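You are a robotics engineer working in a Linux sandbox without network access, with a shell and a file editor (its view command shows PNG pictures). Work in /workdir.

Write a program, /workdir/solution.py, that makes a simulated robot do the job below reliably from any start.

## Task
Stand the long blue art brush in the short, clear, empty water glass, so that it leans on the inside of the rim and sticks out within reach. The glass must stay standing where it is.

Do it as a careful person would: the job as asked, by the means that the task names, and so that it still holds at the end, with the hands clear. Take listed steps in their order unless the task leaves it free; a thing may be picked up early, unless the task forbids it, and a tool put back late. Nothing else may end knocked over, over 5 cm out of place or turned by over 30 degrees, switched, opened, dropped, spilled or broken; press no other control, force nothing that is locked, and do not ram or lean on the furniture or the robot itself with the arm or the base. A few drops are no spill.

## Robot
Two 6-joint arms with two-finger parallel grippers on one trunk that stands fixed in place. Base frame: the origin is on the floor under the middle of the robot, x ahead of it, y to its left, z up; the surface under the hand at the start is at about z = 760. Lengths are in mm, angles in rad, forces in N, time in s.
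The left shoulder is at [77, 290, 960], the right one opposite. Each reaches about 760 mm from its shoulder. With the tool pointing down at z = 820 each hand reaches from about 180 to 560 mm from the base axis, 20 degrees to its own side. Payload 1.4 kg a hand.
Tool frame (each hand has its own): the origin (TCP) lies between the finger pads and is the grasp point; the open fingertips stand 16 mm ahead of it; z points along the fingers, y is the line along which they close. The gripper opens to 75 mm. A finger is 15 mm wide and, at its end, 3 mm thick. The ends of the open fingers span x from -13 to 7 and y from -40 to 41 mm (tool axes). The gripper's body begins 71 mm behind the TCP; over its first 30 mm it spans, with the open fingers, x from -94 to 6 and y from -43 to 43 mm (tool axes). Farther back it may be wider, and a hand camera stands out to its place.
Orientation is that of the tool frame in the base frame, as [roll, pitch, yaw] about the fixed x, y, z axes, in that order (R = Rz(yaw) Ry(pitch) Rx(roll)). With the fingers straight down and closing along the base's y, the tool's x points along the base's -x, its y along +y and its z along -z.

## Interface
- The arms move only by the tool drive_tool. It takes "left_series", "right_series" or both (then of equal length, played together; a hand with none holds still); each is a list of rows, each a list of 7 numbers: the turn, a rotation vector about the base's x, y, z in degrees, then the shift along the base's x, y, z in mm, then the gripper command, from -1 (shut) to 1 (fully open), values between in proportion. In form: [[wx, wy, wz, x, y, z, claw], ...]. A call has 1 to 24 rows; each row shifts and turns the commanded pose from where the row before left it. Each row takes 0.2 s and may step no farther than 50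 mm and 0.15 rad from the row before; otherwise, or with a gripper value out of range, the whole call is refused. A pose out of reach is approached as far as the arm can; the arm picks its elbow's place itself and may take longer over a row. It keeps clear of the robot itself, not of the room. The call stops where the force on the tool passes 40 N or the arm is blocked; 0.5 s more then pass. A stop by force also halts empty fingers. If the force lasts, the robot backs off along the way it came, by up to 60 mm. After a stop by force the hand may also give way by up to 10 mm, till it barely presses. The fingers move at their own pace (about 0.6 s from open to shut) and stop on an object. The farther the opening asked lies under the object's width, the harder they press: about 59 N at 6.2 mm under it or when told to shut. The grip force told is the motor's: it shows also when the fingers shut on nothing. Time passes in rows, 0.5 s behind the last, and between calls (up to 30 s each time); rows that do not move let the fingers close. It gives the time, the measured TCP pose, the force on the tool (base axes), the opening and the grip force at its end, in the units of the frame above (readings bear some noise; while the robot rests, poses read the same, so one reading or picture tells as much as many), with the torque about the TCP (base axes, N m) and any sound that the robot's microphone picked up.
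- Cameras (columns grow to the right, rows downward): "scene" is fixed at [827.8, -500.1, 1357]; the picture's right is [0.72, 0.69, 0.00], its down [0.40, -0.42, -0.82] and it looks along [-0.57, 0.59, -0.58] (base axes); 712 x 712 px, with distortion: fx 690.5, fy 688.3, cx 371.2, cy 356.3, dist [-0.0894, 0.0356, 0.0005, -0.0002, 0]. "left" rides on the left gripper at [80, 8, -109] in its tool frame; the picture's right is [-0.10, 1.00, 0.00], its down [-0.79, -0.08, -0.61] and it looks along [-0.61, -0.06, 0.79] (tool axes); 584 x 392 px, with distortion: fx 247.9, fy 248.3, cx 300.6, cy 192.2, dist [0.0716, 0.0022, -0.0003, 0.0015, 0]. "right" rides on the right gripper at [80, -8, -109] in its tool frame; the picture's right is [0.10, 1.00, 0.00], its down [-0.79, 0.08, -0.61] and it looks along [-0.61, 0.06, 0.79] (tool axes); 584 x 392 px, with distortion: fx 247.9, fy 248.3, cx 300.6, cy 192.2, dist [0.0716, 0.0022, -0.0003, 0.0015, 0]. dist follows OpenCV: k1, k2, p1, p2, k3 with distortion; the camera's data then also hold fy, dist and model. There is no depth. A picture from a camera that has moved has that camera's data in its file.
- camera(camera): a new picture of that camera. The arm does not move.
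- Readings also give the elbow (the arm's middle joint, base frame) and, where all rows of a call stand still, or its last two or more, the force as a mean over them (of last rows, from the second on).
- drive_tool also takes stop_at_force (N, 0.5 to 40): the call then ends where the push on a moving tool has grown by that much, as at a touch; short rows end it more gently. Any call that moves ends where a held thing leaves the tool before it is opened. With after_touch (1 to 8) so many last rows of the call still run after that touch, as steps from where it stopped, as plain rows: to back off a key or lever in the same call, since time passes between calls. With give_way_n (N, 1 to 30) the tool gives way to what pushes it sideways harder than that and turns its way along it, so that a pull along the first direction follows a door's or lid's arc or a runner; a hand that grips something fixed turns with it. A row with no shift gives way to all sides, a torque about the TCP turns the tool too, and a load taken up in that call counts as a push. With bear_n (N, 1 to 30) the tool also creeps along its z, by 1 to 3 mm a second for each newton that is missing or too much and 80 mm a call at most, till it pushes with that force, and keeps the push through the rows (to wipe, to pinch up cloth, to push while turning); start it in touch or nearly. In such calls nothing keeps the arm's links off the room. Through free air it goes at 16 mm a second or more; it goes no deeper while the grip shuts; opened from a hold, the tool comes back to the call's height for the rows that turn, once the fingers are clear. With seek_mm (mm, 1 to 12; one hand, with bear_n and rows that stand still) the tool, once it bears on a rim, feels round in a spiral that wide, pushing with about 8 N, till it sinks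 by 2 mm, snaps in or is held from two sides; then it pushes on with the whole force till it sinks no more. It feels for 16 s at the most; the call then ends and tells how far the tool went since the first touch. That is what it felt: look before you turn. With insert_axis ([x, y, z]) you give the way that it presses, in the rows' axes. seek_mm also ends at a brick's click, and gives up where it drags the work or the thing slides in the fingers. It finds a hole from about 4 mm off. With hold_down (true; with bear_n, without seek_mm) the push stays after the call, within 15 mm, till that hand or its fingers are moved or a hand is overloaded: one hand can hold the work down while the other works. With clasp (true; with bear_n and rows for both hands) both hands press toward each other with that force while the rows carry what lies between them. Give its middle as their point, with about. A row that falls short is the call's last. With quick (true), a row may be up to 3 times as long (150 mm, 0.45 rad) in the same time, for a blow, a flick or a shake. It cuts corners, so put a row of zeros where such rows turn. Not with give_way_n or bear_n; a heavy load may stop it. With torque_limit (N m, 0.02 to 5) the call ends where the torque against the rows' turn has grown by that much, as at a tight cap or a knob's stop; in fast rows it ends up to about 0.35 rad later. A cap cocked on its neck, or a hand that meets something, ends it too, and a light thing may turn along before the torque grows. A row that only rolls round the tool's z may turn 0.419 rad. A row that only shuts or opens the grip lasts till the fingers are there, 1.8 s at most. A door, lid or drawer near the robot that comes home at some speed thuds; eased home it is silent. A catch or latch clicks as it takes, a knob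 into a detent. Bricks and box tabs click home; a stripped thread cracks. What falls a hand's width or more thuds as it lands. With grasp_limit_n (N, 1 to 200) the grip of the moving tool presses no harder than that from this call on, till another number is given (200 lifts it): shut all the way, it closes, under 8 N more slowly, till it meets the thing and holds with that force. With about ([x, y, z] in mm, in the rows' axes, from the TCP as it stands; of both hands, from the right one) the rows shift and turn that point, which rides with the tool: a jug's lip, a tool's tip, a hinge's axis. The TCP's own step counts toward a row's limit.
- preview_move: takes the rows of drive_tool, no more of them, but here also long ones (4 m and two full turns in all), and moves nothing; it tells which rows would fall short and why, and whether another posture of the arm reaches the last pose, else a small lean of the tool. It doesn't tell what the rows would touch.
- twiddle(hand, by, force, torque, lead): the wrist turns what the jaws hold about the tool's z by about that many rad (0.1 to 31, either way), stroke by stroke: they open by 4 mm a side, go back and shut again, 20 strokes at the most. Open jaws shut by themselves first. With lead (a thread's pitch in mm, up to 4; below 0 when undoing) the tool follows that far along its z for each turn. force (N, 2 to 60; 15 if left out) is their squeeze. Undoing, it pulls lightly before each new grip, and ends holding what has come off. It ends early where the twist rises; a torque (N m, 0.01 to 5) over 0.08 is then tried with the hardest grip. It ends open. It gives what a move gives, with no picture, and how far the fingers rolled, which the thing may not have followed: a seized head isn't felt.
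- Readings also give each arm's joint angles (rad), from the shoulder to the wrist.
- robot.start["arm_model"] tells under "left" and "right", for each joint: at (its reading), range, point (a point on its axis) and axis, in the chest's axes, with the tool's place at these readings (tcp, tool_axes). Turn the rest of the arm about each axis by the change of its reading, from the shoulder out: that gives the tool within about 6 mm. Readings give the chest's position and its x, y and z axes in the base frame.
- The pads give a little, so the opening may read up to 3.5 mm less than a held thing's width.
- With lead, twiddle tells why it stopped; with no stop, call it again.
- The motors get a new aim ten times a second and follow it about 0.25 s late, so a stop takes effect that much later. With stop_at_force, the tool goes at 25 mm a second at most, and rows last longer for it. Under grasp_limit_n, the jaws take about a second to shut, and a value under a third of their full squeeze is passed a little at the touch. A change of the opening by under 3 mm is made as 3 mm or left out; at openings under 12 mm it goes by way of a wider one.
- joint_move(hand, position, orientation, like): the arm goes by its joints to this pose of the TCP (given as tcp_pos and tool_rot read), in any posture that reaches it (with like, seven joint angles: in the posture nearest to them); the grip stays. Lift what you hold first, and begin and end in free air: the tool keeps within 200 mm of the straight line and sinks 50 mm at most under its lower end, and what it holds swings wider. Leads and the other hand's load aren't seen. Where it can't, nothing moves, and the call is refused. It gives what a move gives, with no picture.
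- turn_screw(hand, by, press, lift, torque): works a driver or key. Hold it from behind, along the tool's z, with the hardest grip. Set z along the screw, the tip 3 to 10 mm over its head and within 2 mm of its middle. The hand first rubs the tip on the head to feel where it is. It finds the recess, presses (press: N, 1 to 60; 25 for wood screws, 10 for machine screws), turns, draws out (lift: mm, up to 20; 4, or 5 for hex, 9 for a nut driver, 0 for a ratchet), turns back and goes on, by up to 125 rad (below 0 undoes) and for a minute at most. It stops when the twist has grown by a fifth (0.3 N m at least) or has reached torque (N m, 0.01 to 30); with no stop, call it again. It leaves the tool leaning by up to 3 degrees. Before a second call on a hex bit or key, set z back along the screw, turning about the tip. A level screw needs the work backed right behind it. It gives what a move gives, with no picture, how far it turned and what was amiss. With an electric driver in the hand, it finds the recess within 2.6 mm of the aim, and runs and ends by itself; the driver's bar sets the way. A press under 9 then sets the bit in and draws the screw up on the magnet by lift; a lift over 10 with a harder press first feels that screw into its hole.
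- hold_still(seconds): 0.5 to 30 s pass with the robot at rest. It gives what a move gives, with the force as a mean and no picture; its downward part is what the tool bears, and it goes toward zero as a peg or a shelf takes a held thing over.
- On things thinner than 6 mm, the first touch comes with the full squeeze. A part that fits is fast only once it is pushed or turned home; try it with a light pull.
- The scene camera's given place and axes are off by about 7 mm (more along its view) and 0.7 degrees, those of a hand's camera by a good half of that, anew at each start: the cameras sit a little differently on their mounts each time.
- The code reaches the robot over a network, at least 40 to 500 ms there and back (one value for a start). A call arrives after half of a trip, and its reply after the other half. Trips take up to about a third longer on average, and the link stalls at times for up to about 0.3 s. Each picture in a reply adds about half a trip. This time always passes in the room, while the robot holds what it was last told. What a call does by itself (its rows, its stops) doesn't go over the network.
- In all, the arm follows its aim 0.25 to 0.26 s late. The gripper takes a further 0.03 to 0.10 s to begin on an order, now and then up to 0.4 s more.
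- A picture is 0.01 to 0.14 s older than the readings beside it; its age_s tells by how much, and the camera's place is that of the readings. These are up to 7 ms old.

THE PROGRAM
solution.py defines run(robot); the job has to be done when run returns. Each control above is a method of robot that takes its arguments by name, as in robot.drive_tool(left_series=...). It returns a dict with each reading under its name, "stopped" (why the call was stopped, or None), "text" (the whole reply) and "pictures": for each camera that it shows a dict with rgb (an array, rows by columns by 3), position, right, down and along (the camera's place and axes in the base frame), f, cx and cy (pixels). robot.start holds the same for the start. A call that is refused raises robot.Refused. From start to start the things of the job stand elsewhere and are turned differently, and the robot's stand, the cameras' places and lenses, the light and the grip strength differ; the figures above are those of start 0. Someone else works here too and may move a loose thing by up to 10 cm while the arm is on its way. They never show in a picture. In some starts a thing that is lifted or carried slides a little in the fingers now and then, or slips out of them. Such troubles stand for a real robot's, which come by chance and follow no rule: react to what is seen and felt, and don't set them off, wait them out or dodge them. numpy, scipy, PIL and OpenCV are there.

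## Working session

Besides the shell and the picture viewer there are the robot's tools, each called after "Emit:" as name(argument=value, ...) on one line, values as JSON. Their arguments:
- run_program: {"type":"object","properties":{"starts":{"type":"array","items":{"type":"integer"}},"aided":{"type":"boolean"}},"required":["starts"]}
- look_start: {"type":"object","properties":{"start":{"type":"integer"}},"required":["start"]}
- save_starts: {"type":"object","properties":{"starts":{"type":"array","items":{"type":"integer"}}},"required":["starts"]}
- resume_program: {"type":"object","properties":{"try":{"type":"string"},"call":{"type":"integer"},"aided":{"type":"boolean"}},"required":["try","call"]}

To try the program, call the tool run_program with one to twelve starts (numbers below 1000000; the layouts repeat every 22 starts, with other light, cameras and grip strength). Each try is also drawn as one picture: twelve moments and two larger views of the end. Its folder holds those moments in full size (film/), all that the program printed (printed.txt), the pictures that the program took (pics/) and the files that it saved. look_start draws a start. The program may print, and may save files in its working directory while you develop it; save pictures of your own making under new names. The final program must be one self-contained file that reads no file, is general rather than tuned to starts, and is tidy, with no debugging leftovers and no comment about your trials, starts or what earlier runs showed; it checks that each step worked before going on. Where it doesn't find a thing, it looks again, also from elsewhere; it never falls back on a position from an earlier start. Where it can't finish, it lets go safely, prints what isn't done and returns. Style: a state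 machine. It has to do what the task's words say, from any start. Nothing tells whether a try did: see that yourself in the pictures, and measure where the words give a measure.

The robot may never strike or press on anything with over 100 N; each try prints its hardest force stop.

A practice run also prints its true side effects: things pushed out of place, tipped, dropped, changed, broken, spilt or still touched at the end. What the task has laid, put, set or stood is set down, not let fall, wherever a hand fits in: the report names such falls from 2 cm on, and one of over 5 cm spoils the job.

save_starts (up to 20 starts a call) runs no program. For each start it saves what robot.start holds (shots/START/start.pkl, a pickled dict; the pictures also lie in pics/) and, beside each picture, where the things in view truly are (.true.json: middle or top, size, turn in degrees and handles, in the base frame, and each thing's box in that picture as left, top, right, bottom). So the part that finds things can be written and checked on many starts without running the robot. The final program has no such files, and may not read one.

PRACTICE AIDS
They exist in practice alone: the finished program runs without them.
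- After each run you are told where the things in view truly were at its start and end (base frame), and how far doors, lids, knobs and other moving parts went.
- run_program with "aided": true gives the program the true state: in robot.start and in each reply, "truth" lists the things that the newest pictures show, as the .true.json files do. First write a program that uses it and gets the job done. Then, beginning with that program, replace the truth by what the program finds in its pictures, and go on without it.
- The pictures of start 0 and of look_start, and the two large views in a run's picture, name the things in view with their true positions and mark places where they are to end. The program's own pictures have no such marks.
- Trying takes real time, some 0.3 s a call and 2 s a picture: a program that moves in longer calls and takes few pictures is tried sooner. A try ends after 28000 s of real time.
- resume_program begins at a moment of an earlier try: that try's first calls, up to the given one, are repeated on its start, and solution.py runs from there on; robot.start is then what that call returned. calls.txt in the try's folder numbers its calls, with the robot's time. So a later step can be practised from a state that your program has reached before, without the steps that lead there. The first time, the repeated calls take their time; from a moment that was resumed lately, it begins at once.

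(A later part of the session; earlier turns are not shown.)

Emit:
run_program(starts=[14,15], aided=true)

```text
start 14: the program ran to its end; ended at 106 s after 78 calls; force stops 0; side effects: none; picture: runs/005_start14/film.png
truly, at the start (base frame, mm): art brush middle [501.0, 159.0, 765.0], turned 79.0 degrees; water jar top [373.0, -13.0, 769.0], turned -125.0 degrees; brush water glass middle [373.0, -13.0, 815.0], turned -125.0 degrees; yellow blending tool middle [393.0, -329.0, 796.0], turned -135.0 degrees; pink dye pad lid middle [518.0, -245.0, 778.0], turned -111.0 degrees; pink dye ink pad middle [518.0, -245.0, 773.0], turned -111.0 degrees; coral dye pad lid middle [504.0, -283.0, 778.0], turned -111.0 degrees; coral dye ink pad middle [504.0, -283.0, 773.0], turned -111.0 degrees; wooden stamp middle [304.0, -382.0, 772.0], turned -127.0 degrees; pink blending tool middle [442.0, -378.0, 796.0], turned -135.0 degrees; wooden stamp middle [361.0, -417.0, 772.0], turned -141.0 degrees; orange card flap middle [643.0, -184.0, 768.0], turned to -0.0 degrees (shut 0.0, open 178.0)
truly, at the end (base frame, mm): art brush middle [396.0, 2.0, 868.0], turned 25.0 degrees; water jar top [373.0, -13.0, 769.0], turned -125.0 degrees; yellow blending tool middle [393.0, -329.0, 796.0], turned -135.0 degrees; coral dye pad lid middle [504.0, -283.0, 778.0], turned -111.0 degrees; pink dye pad lid middle [518.0, -245.0, 778.0], turned -111.0 degrees; coral dye ink pad middle [504.0, -283.0, 773.0], turned -111.0 degrees; pink dye ink pad middle [518.0, -245.0, 773.0], turned -111.0 degrees; pink blending tool middle [442.0, -378.0, 796.0], turned -135.0 degrees; yellow pigment pad lid middle [602.0, -345.0, 815.0], turned -164.0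 degrees; yellow pigment ink pad middle [602.0, -345.0, 809.0], turned -164.0 degrees; red pigment pad lid middle [604.0, -343.0, 797.0], turned -159.0 degrees; white blending tool middle [494.0, -426.0, 796.0], turned -135.0 degrees; red pigment ink pad middle [604.0, -343.0, 791.0], turned -159.0 degrees; green pigment pad lid middle [605.0, -340.0, 779.0], turned -157.0 degrees; wooden stamp middle [361.0, -417.0, 772.0], turned -141.0 degrees; wooden stamp middle [304.0, -382.0, 772.0], turned -127.0 degrees
truly, parts that move: orange card flap turns from 0 (shut) to 178 (open) degrees: -0 at the start, -0 to -0 on the way, -0 at the end; leaf folder flap turns from 0 (shut) to 178 (open) degrees: -0 at the start, -0 to -0 on the way, -0 at the end; dragonfly greeting card front turns from 0 (shut) to 178 (open) degrees: -0 at the start, -0 to -0 on the way, -0 at the end; flower folder flap turns from 0 (shut) to 178 (open) degrees: -0 at the start, -0 to -0 on the way, -0 at the end; pale pink greeting card front turns from 0 (shut) to 178 (open) degrees: -0 at the start, -0 to -0 on the way, -0 at the end; punch lever turns from 0 (shut) to 15 (open) degrees: -0 at the start, -0 to -0 on the way, -0 at the end; white card blank front turns from 0 (shut) to 178 (open) degrees: 2.4 at the start, 2.4 to 2.4 on the way, 2.4 at the end
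1009.0] [373.0, -13.0] rel err [ 0.4 -1.1  2.7]
   #50 left rows 4 t 73.7 p [389.5  -4.9 930.7] lag [ 1.5 -0.6  6. ] F [1.2, 1.4, 2.8] w 7.2  
     seen [('#51', 'hand', ([8, 157], [0.0], 151), 0.8), ('#52', 'scene', ([36, 161], [], 127), 0.83)]
     FIT mis 1.3 mid [381.4 -15.7 882.3] d [0.3 0.5 0.3] dang 1.1 glass [366.4 -14.7] corr [(array([-3.5,  1.1,  0.6]), array([ 1.4,  3.1, -6.3])), (array([0.1, 0.3, 0.2]), array([-1.6, -3.8,  7.7]))]
       depth/astray/tip/rim [97.5  2.5 16.5 16.3] pinch in tool [ 7.5  1.4 11.9] axis [-97.4   7.4 -21.4] lean 12.7 az 5
       TRUE [387.0, -13.0, 879.0] 4.0 94 [225.0, 9.0, 10.0] [768.0, 990.0] [373.0, -13.0] rel err [ 1.  -1.1  3.3]
release
   #53 left rows 10 t 77.5 p [388.8  -4.2 927.1] lag [0.8 0.1 2.4] F [-1.3, 0.7, 0.1] w 60.2  
   #54 left rows 10 t 80.2 p [387.7  74.2 941.7] lag [-1.5  0.  -6.6] F [-1.3, -1.5, -2.5] w 60.2  
   #55 left rows 7 t 82.3 p [401.3 154.  986.5] lag [-2.1 -0.5  0.2] F [-7.4, -4.2, -0.4] w 60.2  
verify
     seen [('#56', 'scene', ([-18, 215], [0.0], 234), 0.86), ('#57', 'hand', ([-50, 215], [], 266), 0.8)]
     FIT mis 1.7 mid [401.6   4.5 900.9] d [35.3 19.1 19.4] dang 27.6 glass [363.9 -15.1] corr [(array([0.1, 0.4, 0.2]), array([-2.4, -3.9,  7.6])), (array([-3.5,  1.4,  0.5]), array([ 0.5,  3. , -5.7]))]
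       depth/astray/tip/rim [68.9  7.7 18.2  2.3] pinch in tool [ 15.2  15.2 150.3] axis [-88.4  28.8 -36.8] lean 27.6 az 24
       TRUE [396.0, 2.0, 868.0] 25.0 109 [225.0, 9.0, 10.0] [766.0, 971.0] [373.0, -13.0] rel err [14.7  4.6 32.9]
  the brush was not seen standing in the glass
survey
   #61 left rows 15 t 88.8 p [ 273.6  331.3 1009.2] lag [ 3.6  1.3 -0.8] F [4.4, 0.3, 2.8] w 34.4  
   #64 right rows 10 t 92.4 p [ 269.6 -328.4 1007.8] lag [-0.4  1.6 -2.2] F [-3.2, 1.2, -3.1] w 34.0  
   #67 left rows 8 t 95.5 p [ 290.2  150.9 1010.1] lag [0.2 0.9 0.1] F [-0.8, 1.5, -0.7] w 34.4  
   #70 right rows 8 t 98.6 p [ 287.5 -152.6 1010.1] lag [-2.5 -2.6  0.1] F [-4.7, -2.9, -3.8] w 34.0  
   #73 left rows 9 t 102.0 p [ 421.1  259.8 1010.7] lag [ 1.1 -0.2  0.7] F [-6.4, 0.7, -3.3] w 34.4  
   #76 right rows 10 t 105.5 p [ 435.4 -251.7 1011.7] lag [15.4  8.3  1.7] F [-4.3, 0.2, -3.4] w 34.0  ['right hand out of reach, approached as far as the arm can: row 10 (row 10: joint 4 at its end (1 is at the shoulder); short by 7.0 mm and 0.035 rad)']
  the brush was not found on the table
give_up
Not done: the brush is not known to stand in the glass; the brush was not found on the table.

start 15: the program ran to its end; ended at 56 s after 38 calls; force stops 0; side effects: none; picture: runs/005_start15/film.png
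truly, at the start (base frame, mm): art brush middle [532.0, 144.0, 765.0], turned -13.0 degrees; water jar top [422.0, -37.0, 769.0], turned 78.0 degrees; brush water glass middle [422.0, -37.0, 815.0], turned 78.0 degrees; pink dye pad lid middle [483.0, -280.0, 778.0], turned -111.0 degrees; yellow blending tool middle [357.0, -364.0, 796.0], turned -135.0 degrees; pink dye ink pad middle [483.0, -280.0, 773.0], turned -111.0 degrees; coral dye pad lid middle [468.0, -318.0, 778.0], turned -111.0 degrees; coral dye ink pad middle [468.0, -318.0, 773.0], turned -111.0 degrees; pink blending tool middle [407.0, -414.0, 796.0], turned -135.0 degrees; wooden stamp middle [269.0, -417.0, 772.0], turned -127.0 degrees; orange card flap middle [608.0, -219.0, 768.0], turned to -0.0 degrees (shut 0.0, open 178.0); wooden stamp middle [325.0, -453.0, 772.0], turned -141.0 degrees; yellow pigment pad lid middle [567.0, -380.0, 815.0], turned -164.0 degrees; yellow pigment ink pad middle [567.0, -380.0, 809.0], turned -164.0 degrees; orange greeting card middle [629.0, -258.0, 767.0], turned -156.0 degrees; red pigment pad lid middle [569.0, -379.0, 797.0], turned -159.0 degrees
truly, at the end (base frame, mm): art brush middle [405.0, -15.0, 869.0], turned -37.0 degrees; water jar top [422.0, -37.0, 769.0], turned 78.0 degrees; brush water glass middle [422.0, -37.0, 815.0], turned 78.0 degrees; pink dye pad lid middle [483.0, -280.0, 778.0], turned -111.0 degrees; pink dye ink pad middle [483.0, -280.0, 773.0], turned -111.0 degrees; orange card flap middle [608.0, -219.0, 768.0], turned to -0.0 degrees (shut 0.0, open 178.0); orange greeting card middle [629.0, -258.0, 767.0], turned -156.0 degrees; glass craft mat middle [702.0, -210.0, 763.0], turned -135.0 degrees; pale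 pink greeting card front middle [700.0, -284.0, 771.0], turned to -0.0 degrees (shut 0.0, open 178.0); pale pink greeting card middle [700.0, -284.0, 770.0], turned -149.0 degrees; dragonfly greeting card front middle [739.0, -175.0, 771.0], turned to -0.0 degrees (shut 0.0, open 178.0); dragonfly greeting card middle [739.0, -175.0, 769.0], turned -130.0 degrees; pink mousse jar middle [635.0, -435.0, 784.0], turned -133.0 degrees; flower folder flap middle [844.0, -60.0, 774.0], turned to -0.0 degrees (shut 0.0, open 178.0); flower embossing folder middle [844.0, -60.0, 772.0], turned -113.0 degrees
truly, parts that move: orange card flap turns from 0 (shut) to 178 (open) degrees: -0 at the start, -0 to -0 on the way, -0 at the end; pale pink greeting card front turns from 0 (shut) to 178 (open) degrees: -0 at the start, -0 to -0 on the way, -0 at the end; dragonfly greeting card front turns from 0 (shut) to 178 (open) degrees: -0 at the start, -0 to -0 on the way, -0 at the end; leaf folder flap turns from 0 (shut) to 178 (open) degrees: -0 at the start, -0 to -0 on the way, -0 at the end; flower folder flap turns from 0 (shut) to 178 (open) degrees: -0 at the start, -0 to -0 on the way, -0 at the end
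/astray/tip/rim [31.   2.8 24.5 25.8] pinch in tool [ 6.7  3.3 12. ] axis [-94.3  -6.6  32.5] lean 13.1 az -20
       TRUE [405.0, -27.0, 949.0] -28.0 92 [225.0, 9.0, 10.0] [838.0, 1060.0] [422.0, -37.0] rel err [-1.3 -1.  -0.4]
   #28 left rows 8 t 42.8 p [408.7 -14.3 945.6] lag [ 1.8 -1.1  3.8] F [-1.9, -0.6, 1.3] w 4.8  
     seen [('#29', 'hand', ([-1, 166], [0.0, 166.0], 169), 0.86), ('#30', 'scene', ([-1, 166], [0.0, 166.0], 158), 0.91)]
     FIT mis 1.0 mid [412.1 -28.7 899.3] d [0.9 1.  0.1] dang 0.2 glass [424.8 -36. ] corr [(array([ 1.9,  0.4, -1.4]), array([ 2.5, -1.4,  2.2])), (array([-0. , -0.5, -0.1]), array([-2.1,  1.7, -6.3]))]
       depth/astray/tip/rim [80.2  3.7 15.9 20.7] pinch in tool [ 6.3  2.9 11. ] axis [-94.4  -6.7  32.3] lean 13.3 az -19
       TRUE [410.0, -29.0, 900.0] -28.0 92 [225.0, 9.0, 10.0] [789.0, 1011.0] [422.0, -37.0] rel err [-0.7 -0.6 -0.7]
   #31 left rows 4 t 45.9 p [408.6 -16.2 928.3] lag [ 3.  -0.5  5.3] F [-0.2, 1.3, 3.0] w 4.8  
     seen [('#32', 'hand', ([-1, 167], [0.0, 166.0], 169), 0.86), ('#33', 'scene', ([-1, 167], [0.0, 166.0], 158), 0.91)]
     FIT mis 1.1 mid [413.3 -29.5 881.9] d [ 1.1  1.2 -0.1] dang 0.2 glass [424.6 -36.3] corr [(array([ 2. ,  0.3, -1.2]), array([ 2.3, -1.6,  1.8])), (array([-0. , -0.5, -0.1]), array([-2.6,  1.4, -6.8]))]
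       depth/astray/tip/rim [97.3  3.8 12.5 18.4] pinch in tool [5.6 2.4 9.7] axis [-94.4  -7.1  32.2] lean 13.8 az -19
       TRUE [411.0, -29.0, 883.0] -27.0 92 [225.0, 9.0, 10.0] [772.0, 994.0] [422.0, -37.0] rel err [-0.2 -1.2 -1.1]
release
   #34 left rows 10 t 50.2 p [408.7 -16.3 924.3] lag [ 3.1 -0.6  1.3] F [1.6, 0.9, 0.4] w 59.8  
   #35 left rows 10 t 52.9 p [427.2  53.9 960. ] lag [-1.2 -2.9  4. ] F [-5.0, -1.1, 0.5] w 59.8  
   #36 left rows 7 t 55.2 p [368.5 107.8 991.4] lag [ 2.6 -1.5 -2.6] F [6.3, 1.5, -2.5] w 59.8  
verify
     seen [('#37', 'scene', ([-50, 166], [166.0], 217), 0.94), ('#38', 'hand', ([-50, 155], [166.0], 206), 0.83)]
     FIT mis 1.2 mid [407.9 -15.8 868.1] d [-16.7  20.5 -13.4] dang 28.1 glass [425.9 -37. ] corr [(array([-0.1, -0.6, -0.1]), array([-1.4,  1.5, -5.7])), (array([ 2.1,  0.6, -1.9]), array([ 2.7, -2.7,  0.9]))]
       depth/astray/tip/rim [101.2   8.2  -1.   -0.1] pinch in tool [-52.8 -44.6 119.5] axis [-86.3 -32.5  38.6] lean 28.1 az -33
       TRUE [405.0, -15.0, 869.0] -37.0 97 [225.0, 9.0, 10.0] [767.0, 971.0] [422.0, -37.0] rel err [-1.  -0.8 -0.9]
finish
Done: the brush stands in the glass and leans on the rim.
```

```bash
cd /workdir && wc -l src/*.py && cat src/a_head.py src/b_vision.py
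```

```text
   86 src/a_head.py
  317 src/b_vision.py
  160 src/c_arm.py
  249 src/d_plan.py
   99 src/e_rig.py
  490 src/f_job.py
   61 src/z_debug.py
 1462 total
"""Stand the blue art brush in the water glass, leaning on the inside of the rim.

One hand pinches the brush off the table and sets it into the glass. The other
hand lends its camera, so that two views measure the brush against the rim.
Lengths are in mm and angles in rad, in the base frame unless a name says otherwise.
"""
from collections import Counter, namedtuple
from contextlib import suppress
from functools import lru_cache
from itertools import chain, product

import cv2
import numpy as np
from scipy.optimize import least_squares
from scipy.spatial.transform import Rotation, Slerp

UP = np.array([0.0, 0.0, 1.0])
TABLE_Z = 760.0
WORK_AREA = ((170.0, 800.0), (-400.0, 420.0))

BRUSH_LENGTH = 225.0
HANDLE_LENGTH = 166.0
FERRULE_LENGTH = 31.0
BRUSH_RADIUS = 4.5
LYING_Z = TABLE_Z + BRUSH_RADIUS

RIM_Z = TABLE_Z + 110.0
RIM_RADIUS = 34.7
GLASS_RADIUS = 36.0
GLASS_FLOOR_Z = TABLE_Z + 9.0
GLASS_FLOOR_RADIUS = 28.0

Pose = namedtuple("Pose", "p R")
Brush = namedtuple("Brush", "butt axis")
Brush.__doc__ = "The free end of the handle, and the direction from there to the bristles."


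# ---------------------------------------------------------------- geometry

def norm(v):
    return np.linalg.norm(v, axis=-1)


def unit(v):
    return v / np.maximum(norm(v), 1e-9)[..., None]


def turn(rotvec):
    return Rotation.from_rotvec(rotvec).as_matrix()


def rotvec_between(R0, R1):
    return Rotation.from_matrix(R1 @ np.swapaxes(R0, -1, -2)).as_rotvec()


def angle_between(a, b):
    return np.arccos(np.clip(np.sum(unit(a) * unit(b), -1), -1.0, 1.0))


def heading(azimuth):
    return np.stack([np.cos(azimuth), np.sin(azimuth), np.zeros_like(azimuth)], -1)


def grid(*axes):
    return np.array(list(product(*axes)), float).T


def along(brush, s):
    """The points of the brush that lie s from the free end of its handle."""
    return brush.butt + np.multiply.outer(s, brush.axis)


def ring(centre, count=48, radius=RIM_RADIUS):
    return centre[..., None, :] + radius * heading(np.arange(count) * 2 * np.pi / count)


def sight_gap(eye, points, spheres):
    """How far the sight lines from eye to points (..., n, 3) clear the spheres (..., m, 4)."""
    line = points - eye[..., None, :]
    centres = spheres[..., :3] - eye[..., None, :]
    length = norm(line)[..., None]
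    ahead = (line / length) @ np.swapaxes(centres, -1, -2)
    nearest = np.clip(ahead, 0.0, length)
    square = np.sum(centres ** 2, -1)[..., None, :] - 2 * ahead * nearest + nearest ** 2
    return (np.sqrt(np.maximum(square, 0.0)) - spheres[..., None, :, 3]).min(-1)


# ------------------------------------------------------------------ vision

BrushSighting = namedtuple("BrushSighting", "normal span marks strength")
BrushSighting.__doc__ = """The plane through the camera that holds the brush, the stretch of it that
shows, the rays to its landmarks (by their distance along the brush) and the length of blue seen."""
RimSighting = namedtuple("RimSighting", "eye normals ring cover")
RimSighting.__doc__ = """The camera's place, the outward normals of planes through it that touch the rim,
the rim's points as this camera would have them, and the share of the rim that was seen."""
Sighting = namedtuple("Sighting", "view handle rim")
Doubt = namedtuple("Doubt", "place direction glass")


class View:
    """One picture with its camera and the robot parts (as spheres) that may hide things in it."""

    RIDGE_DIRECTIONS = 8

    def __init__(self, picture, robot_spheres, wrist=None):
        self.origin = np.array(picture["position"], float)
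        self.axes = np.stack([picture["right"], picture["down"], picture["along"]], 1).astype(float)
        self.focal = np.array([picture["f"], picture.get("fy", picture["f"])], float)
        self.middle = np.array([picture["cx"], picture["cy"]], float)
        self.dist = np.array(picture.get("dist", np.zeros(5)), float)
        self.spheres = robot_spheres
        self.on_hand = wrist is not None
        self.pivot = wrist if self.on_hand else self.origin
        rgb = np.asarray(picture["rgb"], np.float32)
        self.size = np.array(rgb.shape[1::-1])
        self.grey = np.log(cv2.GaussianBlur(rgb.mean(2), (0, 0), 0.6) + 25.0)
        tone = np.log(cv2.GaussianBlur(rgb, (0, 0), 0.6) + 14.0)
        white = (self.grey > np.percentile(self.grey, 70)) & (np.ptp(tone, axis=2) < 0.3)
        if white.sum() > 500:
            tone -= np.median(tone[white], 0)
        red, green, blue = np.moveaxis(tone, 2, 0)
        self.blue = np.maximum(np.minimum(blue - red, 1.7 * (blue - green)) - 0.06, 0.0)
        self.brown = red - blue
        self._ridges = None

    def project(self, points):
        local = (points - self.origin) @ self.axes
        depth = np.maximum(local[..., 2], 1e-3)
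        x, y = local[..., 0] / depth, local[..., 1] / depth
        r2 = x * x + y * y
        k1, k2, p1, p2, k3 = self.dist
        gain = 1 + r2 * (k1 + r2 * (k2 + r2 * k3))
        bent = np.stack([x * gain + 2 * p1 * x * y + p2 * (r2 + 2 * x * x),
                         y * gain + 2 * p2 * x * y + p1 * (r2 + 2 * y * y)], -1)
        return np.where(r2[..., None] < 3.0, bent * self.focal + self.middle, -1e3)

    def rays(self, pixels):
        matrix = np.array([[self.focal[0], 0, self.middle[0]], [0, self.focal[1], self.middle[1]], [0, 0, 1]])
        flat = cv2.undistortPoints(pixels.reshape(-1, 1, 2).astype(float), matrix, self.dist)[:, 0]
        return unit(np.c_[flat, np.ones(len(flat))] @ self.axes.T)

    def frames(self, points, border=2.0):
        pixels = self.project(points)
        return np.all((pixels > border) & (pixels < self.size - 1 - border), -1)

    def shows(self, points, margin=0.0):
        return self.frames(points) & (sight_gap(self.origin, points, self.spheres) > margin)

    @staticmethod
    def sample(layer, pixels, border=cv2.BORDER_CONSTANT):
        return cv2.remap(layer, pixels.astype(np.float32), None, cv2.INTER_LINEAR, borderMode=border)

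    def pixel_size(self, point):
        return norm(point - self.origin) / self.focal[0]

    @property
    def ridges(self):
        """For each direction across a line, how much each pixel looks like a thin dark line (0 to 1)."""
        if self._ridges is None:
            pixels = np.stack(np.meshgrid(*map(np.arange, self.size)), -1)
            layers = []
            for across in heading(np.arange(self.RIDGE_DIRECTIONS) * np.pi / self.RIDGE_DIRECTIONS)[:, :2]:
                flanks = [self.sample(self.grey, pixels + side * across, cv2.BORDER_REPLICATE) for side in (-2.5, 2.5)]
                lengthwise = across[::-1] * (1.5, -1.5)
                depth = np.minimum(*flanks) - self.grey
                depth = np.minimum.reduce([self.sample(depth, pixels + k * lengthwise) for k in (-1, 0, 1)])
                layers.append(cv2.dilate(np.clip((depth - 0.02) / 0.08, 0, 1), np.ones((3, 3), np.uint8)))
            self._ridges = np.stack(layers)
        return self._ridges


def ring_normals(pixels):
    tangent = np.roll(pixels, -1, -2) - np.roll(pixels, 1, -2)
    return unit(tangent[..., ::-1] * (1.0, -1.0))


def score_rings(view, rings):
    """The share of each ring (n, points, 3) that runs along a thin dark line."""
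    pixels = view.project(rings)
    across = ring_normals(pixels)
    layer = np.rint(np.arctan2(across[..., 1], across[..., 0]) * view.RIDGE_DIRECTIONS / np.pi).astype(int)
    inside = np.all((pixels >= 0) & (pixels <= view.size - 1), -1)
    column, row = np.moveaxis(np.rint(pixels * inside[..., None]).astype(int), -1, 0)
    return (view.ridges[layer % view.RIDGE_DIRECTIONS, row, column] * inside).mean(-1)


def trace_rim(view, guess):
    """Follow the dark line near the ring guess (points, 3); None unless it is a clean ellipse."""
    pixels = view.project(guess)
    across = ring_normals(pixels)
    phase = np.arange(len(guess)) * 2 * np.pi / len(guess)
    basis = np.stack([np.ones_like(phase), np.cos(phase), np.sin(phase), np.cos(2 * phase), np.sin(2 * phase)], 1)
    step, flank = 0.25, 10
    offset = np.zeros(len(guess))
    for reach in (4.0, 2.0, 1.25):
        steps = np.arange(-reach - flank * step, reach + flank * step + 0.01, step)
        spots = pixels[:, None] + (offset[:, None] + steps)[..., None] * across[:, None]
        profile = view.sample(view.grey, spots, cv2.BORDER_REPLICATE)
        left, centre, right = profile[:, :-2 * flank], profile[:, flank:-flank], profile[:, 2 * flank:]
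        peak = ((left + right) / 2 - centre).argmax(1)
        clear = (np.minimum(left, right) - centre)[np.arange(len(peak)), peak] > 0.05
        found = offset + steps[flank:-flank][peak]
        for spread in (2.0, 1.0, 0.6, 0.6):
            weight = clear / (1 + ((found - offset) / spread) ** 2) ** 2
            offset = basis @ np.linalg.solve(basis.T @ (basis * weight[:, None]) + 0.05 * np.eye(5),
                                             basis.T @ (weight * found))
    good = clear & (np.abs(found - offset) < 0.7)
    if good.mean() < 0.4:
        return None
    spots, curve = pixels + found[:, None] * across, pixels + offset[:, None] * across
    tangents = ring_normals(curve)[:, ::-1] * (1.0, -1.0)
    normals = unit(np.cross(view.rays(spots - tangents), view.rays(spots + tangents)))
    normals *= np.sign(normals @ (view.origin - guess.mean(0)))[:, None]
    traced = view.origin + view.rays(curve) * norm(guess - view.origin)[:, None]
    return RimSighting(view.origin, normals[good], traced, good.mean())


def best_rim(view, rings, tries=4):
    """Trace the best few of these rings that lie apart, and keep the most complete."""
    scores = np.concatenate([score_rings(view, part[:, ::2]) for part in np.array_split(rings, 1 + len(rings) // 8000)])
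    centres = rings[:, ::len(rings[0]) // 2].mean(1)
    traced = []
    for _ in range(tries):
        best = scores.argmax()
        if scores[best] < 0.3:
            break
        traced.append(trace_rim(view, rings[best]))
        scores[norm(centres - centres[best]) < 8.0] = 0.0
    return max(filter(None, traced), key=lambda rim: rim.cover, default=None)


def see_rim(view, glass):
    """The rim near where it is expected, allowing for the camera's own error."""
    sight = unit(glass - view.origin)
    side = unit(np.cross(sight, UP))
    swing = np.arange(-1.0, 1.001, 0.05) * 0.17 if view.on_hand else np.arange(-1.0, 1.001, 0.1) * 0.03
    a, b, scale = grid(swing, swing, (0.92, 0.96, 1.0, 1.04, 1.08) if view.on_hand else (1.0,))
    turns = turn(a[:, None] * side + b[:, None] * np.cross(sight, side))
    rings = ring(view.origin + scale[:, None] * (glass - view.origin), 64) - view.origin
    return best_rim(view, rings @ np.swapaxes(turns, 1, 2) + view.origin)


def search_rim(view):
    """The rim anywhere in the work area; more of it has to show than where it is expected."""
    levels, farthest, least = ((-30.0, -15.0, 0.0, 15.0, 30.0), 480.0, 0.62) if view.on_hand else ((0.0,), np.inf, 0.48)
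    centres = grid(np.arange(*WORK_AREA[0], 3.0), np.arange(*WORK_AREA[1], 3.0), RIM_Z + np.array(levels)).T
    centres = centres[view.frames(centres, 10.0) & (norm(centres - view.origin) < farthest)]
    rim = best_rim(view, ring(centres, 64).astype(np.float32), 8) if len(centres) else None
    return rim if rim and rim.cover > least else None


def rim_centre(rim):
    """Where this sighting alone puts the middle of the rim."""
    return np.r_[rim.ring.mean(0)[:2], RIM_Z]


def rim_shift(before, after):
    """How far the glass went between two sightings from the same place."""
    rays = np.array([before.ring.mean(0), after.ring.mean(0)]) - before.eye
    return np.diff(rays / rays[:, 2:], axis=0)[0] * (RIM_Z - before.eye[2])


def see_brush(view, guess, band=30.0, slack=35.0):
    """The blue handle within band of the guess; its ends count as landmarks within slack of theirs."""
    side = unit(np.cross(guess.axis, along(guess, HANDLE_LENGTH / 2) - view.origin))
    s = np.arange(-slack - 10.0, HANDLE_LENGTH + slack + 10.0)
    t = np.arange(-band - 15.0, band + 15.01, 0.5)
    strip = view.sample(view.blue, view.project(along(guess, s)[:, None] + t[:, None] * side))
    strip = cv2.morphologyEx(strip, cv2.MORPH_TOPHAT, np.ones((1, 41), np.uint8))

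    share = s / HANDLE_LENGTH
    starts, ends = grid(*[np.arange(-band, band + 0.1, 1.5)] * 2)
    lines = starts[:, None] + np.outer(ends - starts, share)
    columns = np.clip(np.rint((lines - t[0]) * 2).astype(int), 0, len(t) - 1)
    smooth = cv2.blur(np.minimum(strip, 0.5), (9, 1))
    line = lines[smooth[np.arange(len(s)), columns].sum(1).argmax()]

    for _ in range(3):
        apart = np.abs(t - line[:, None])
        core = np.where(apart < 2.5, strip, 0.0).max(1)
        level = np.median(np.sort(core)[-40:])
        if level < 0.2:
            return None
        weight = np.where(apart < 8.0, np.minimum(strip, 0.6 * level), 0.0) ** 2
        middle = weight @ t / (weight.sum(1) + 1e-9)
        rows = core > 0.3 * level
        trust = rows / (1 + (middle - line) ** 2)
        line = np.polyval(np.polyfit(s, middle, 1, w=trust), s)
    rows &= np.abs(middle - line) < 2.0

    edges = np.flatnonzero(np.diff(np.r_[0, cv2.medianBlur(rows.astype(np.uint8)[:, None], 5)[:, 0], 0]))
    runs = [(first, last - 1) for first, last in edges.reshape(-1, 2) if last - first >= 10]
    seen = sum(last - first + 1 for first, last in runs)
    if seen < 35:
        return None
    first, last = runs[0][0], runs[-1][1]
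    last -= np.argmax(core[last::-1] > 0.5 * np.median(core[max(first, last - 12):last + 1]))
    points = along(guess, s) + line[:, None] * side
    normal = unit(np.cross(points[first] - view.origin, points[last] - view.origin))

    marks = {}
    for row, place in ((first, 0.0), (last, HANDLE_LENGTH)):
        around = points[np.clip([row - 5, row, row + 5], 0, len(s) - 1)]
        if abs(s[row] - place) < slack and view.shows(around, 1.0 if view.on_hand else 6.0).all():
            marks[place] = unit(points[row] - view.origin)
    return BrushSighting(normal, (s[first], s[last]), marks, seen)


def search_brush(view):
    """The brush lying anywhere in the work area, as (brush, sighting), or None."""
    cell = 1.5
    xs, ys = (np.arange(low - 110.0, high + 110.0, cell) for low, high in WORK_AREA)
    plane = np.stack([*np.meshgrid(xs, ys), np.full((len(ys), len(xs)), LYING_Z)], -1)
    blue = view.sample(view.blue, view.project(plane))
    thin = cv2.morphologyEx(blue, cv2.MORPH_TOPHAT, cv2.getStructuringElement(cv2.MORPH_ELLIPSE, (15, 15)))
    mask = cv2.morphologyEx((thin > 0.16).astype(np.uint8), cv2.MORPH_CLOSE, np.ones((3, 3), np.uint8))
    count, labels, stats, _ = cv2.connectedComponentsWithStats(mask)
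    best, best_score = None, 0.0
    for label in range(1, count):
        if not 100 < stats[label, cv2.CC_STAT_AREA] < 1600:
            continue
        blob = plane[labels == label]
        centre = blob.mean(0)
        _, spread, directions = np.linalg.svd(blob - centre, full_matrices=False)
        if spread[0] < 7 * spread[1]:
            continue
        for axis in (directions[0], -directions[0]):
            s = (blob - centre) @ axis
            length = np.ptp(s)
            if not 85.0 < length < 1.25 * HANDLE_LENGTH:
                continue
            for butt in (s.min(), s.max() - HANDLE_LENGTH):
                brush = Brush(centre + butt * axis, axis)
                score = likeness(view, brush) * min(length, HANDLE_LENGTH) / HANDLE_LENGTH
                if score > max(best_score, 0.35):
                    sighting = see_brush(view, brush, 8.0)
                    if sighting and sighting.marks:
                        best, best_score = (brush, sighting), score
    return best


def likeness(view, brush):
    """How well a lying brush fits the picture: a blue handle that thickens toward brown bristles (0 to 1)."""
    s = np.arange(0.0, BRUSH_LENGTH, 2.0)
    points = along(brush, s)
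    pixels = view.project(points[:, None] + np.arange(-12.0, 12.1)[:, None] * np.cross(brush.axis, UP))
    blue, brown = view.sample(view.blue, pixels), view.sample(view.brown, pixels)
    shown = view.shows(points)
    handle = shown & (s < HANDLE_LENGTH)
    if handle.sum() < 35:
        return 0.0
    filled = np.mean(blue[handle, 9:16].max(1) > 0.12)
    taper = np.corrcoef(np.minimum(s[handle], 130.0), blue[handle].sum(1) + 1e-6 * s[handle])[0, 1]
    bristles = shown & (np.abs(s - HANDLE_LENGTH - FERRULE_LENGTH - 12.0) < 9.0)
    tuft = np.clip(np.mean(brown[bristles, 9:16].max(1)) / 0.45, 0, 1) if bristles.any() else 0.5
    return filled * (0.6 * max(taper, 0.0) + 0.4 * tuft)


class Fit:
    """Brush, glass and each camera's own error, fitted together to the sightings.

    The guesses count for as much as doubt says. The brush is a lying one
    unless anchor tells at which point along it the guess is surest.
    """

    def __init__(self, sightings, brush, glass, doubt, anchor=None):
        self.sightings, self.guess, self.glass_guess, self.doubt = sightings, brush, glass, doubt
        self.lying = anchor is None
        self.anchor = BRUSH_LENGTH / 2 if self.lying else anchor
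        solved = least_squares(self.errors, np.zeros(8 + 6 * len(sightings)), method="lm")
        self.brush, self.glass, self.corrections = self.unpack(solved.x)
        self.misfit = np.abs(solved.fun).max()

    def unpack(self, x):
        axis = unit(self.guess.axis + x[3:6])
        brush = Brush(along(self.guess, self.anchor) + x[:3] - self.anchor * axis, axis)
        corrections = [(turn(part[:3]), part[3:]) for part in x[8:].reshape(-1, 6)]
        return brush, self.glass_guess + np.r_[x[6:8], 0.0], corrections

    def errors(self, x):
        brush, glass, corrections = self.unpack(x)
        errors = [x[:3] / self.doubt.place, x[3:6] / self.doubt.direction, x[6:8] / self.doubt.glass]
        if self.lying:
            errors.append([(along(brush, self.anchor)[2] - LYING_Z) / 2.0, brush.axis[2] / 0.015])
        for (view, handle, rim), (R, shift), part in zip(self.sightings, corrections, x[8:].reshape(-1, 6)):
            errors += [part[:3] / (0.05 if view.on_hand else 0.009), part[3:] / 6.0]
            eye = view.pivot + R @ (view.origin - view.pivot) + shift
            if handle:
                normal = R @ handle.normal
                ends = along(brush, np.array(handle.span))
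                errors.append((ends - eye) @ normal / (0.3 + 0.4 * view.pixel_size(ends)))
                for place, ray in handle.marks.items():
                    mark = along(brush, place)
                    errors.append([(mark - eye) @ np.cross(R @ ray, normal) / (0.7 + view.pixel_size(mark))])
            if rim:
                normals = rim.normals @ R.T
                errors.append((normals @ (glass - eye) + RIM_RADIUS * norm(normals[:, :2])) / view.pixel_size(glass))
        return np.concatenate(errors)

    def brush_as_read(self, index):
        """The brush in the frame in which the hand of this view reads its pose."""
        (R, shift), pivot = self.corrections[index], self.sightings[index].view.pivot
        return Brush(pivot + R.T @ (self.brush.butt - pivot - shift), R.T @ self.brush.axis)
```

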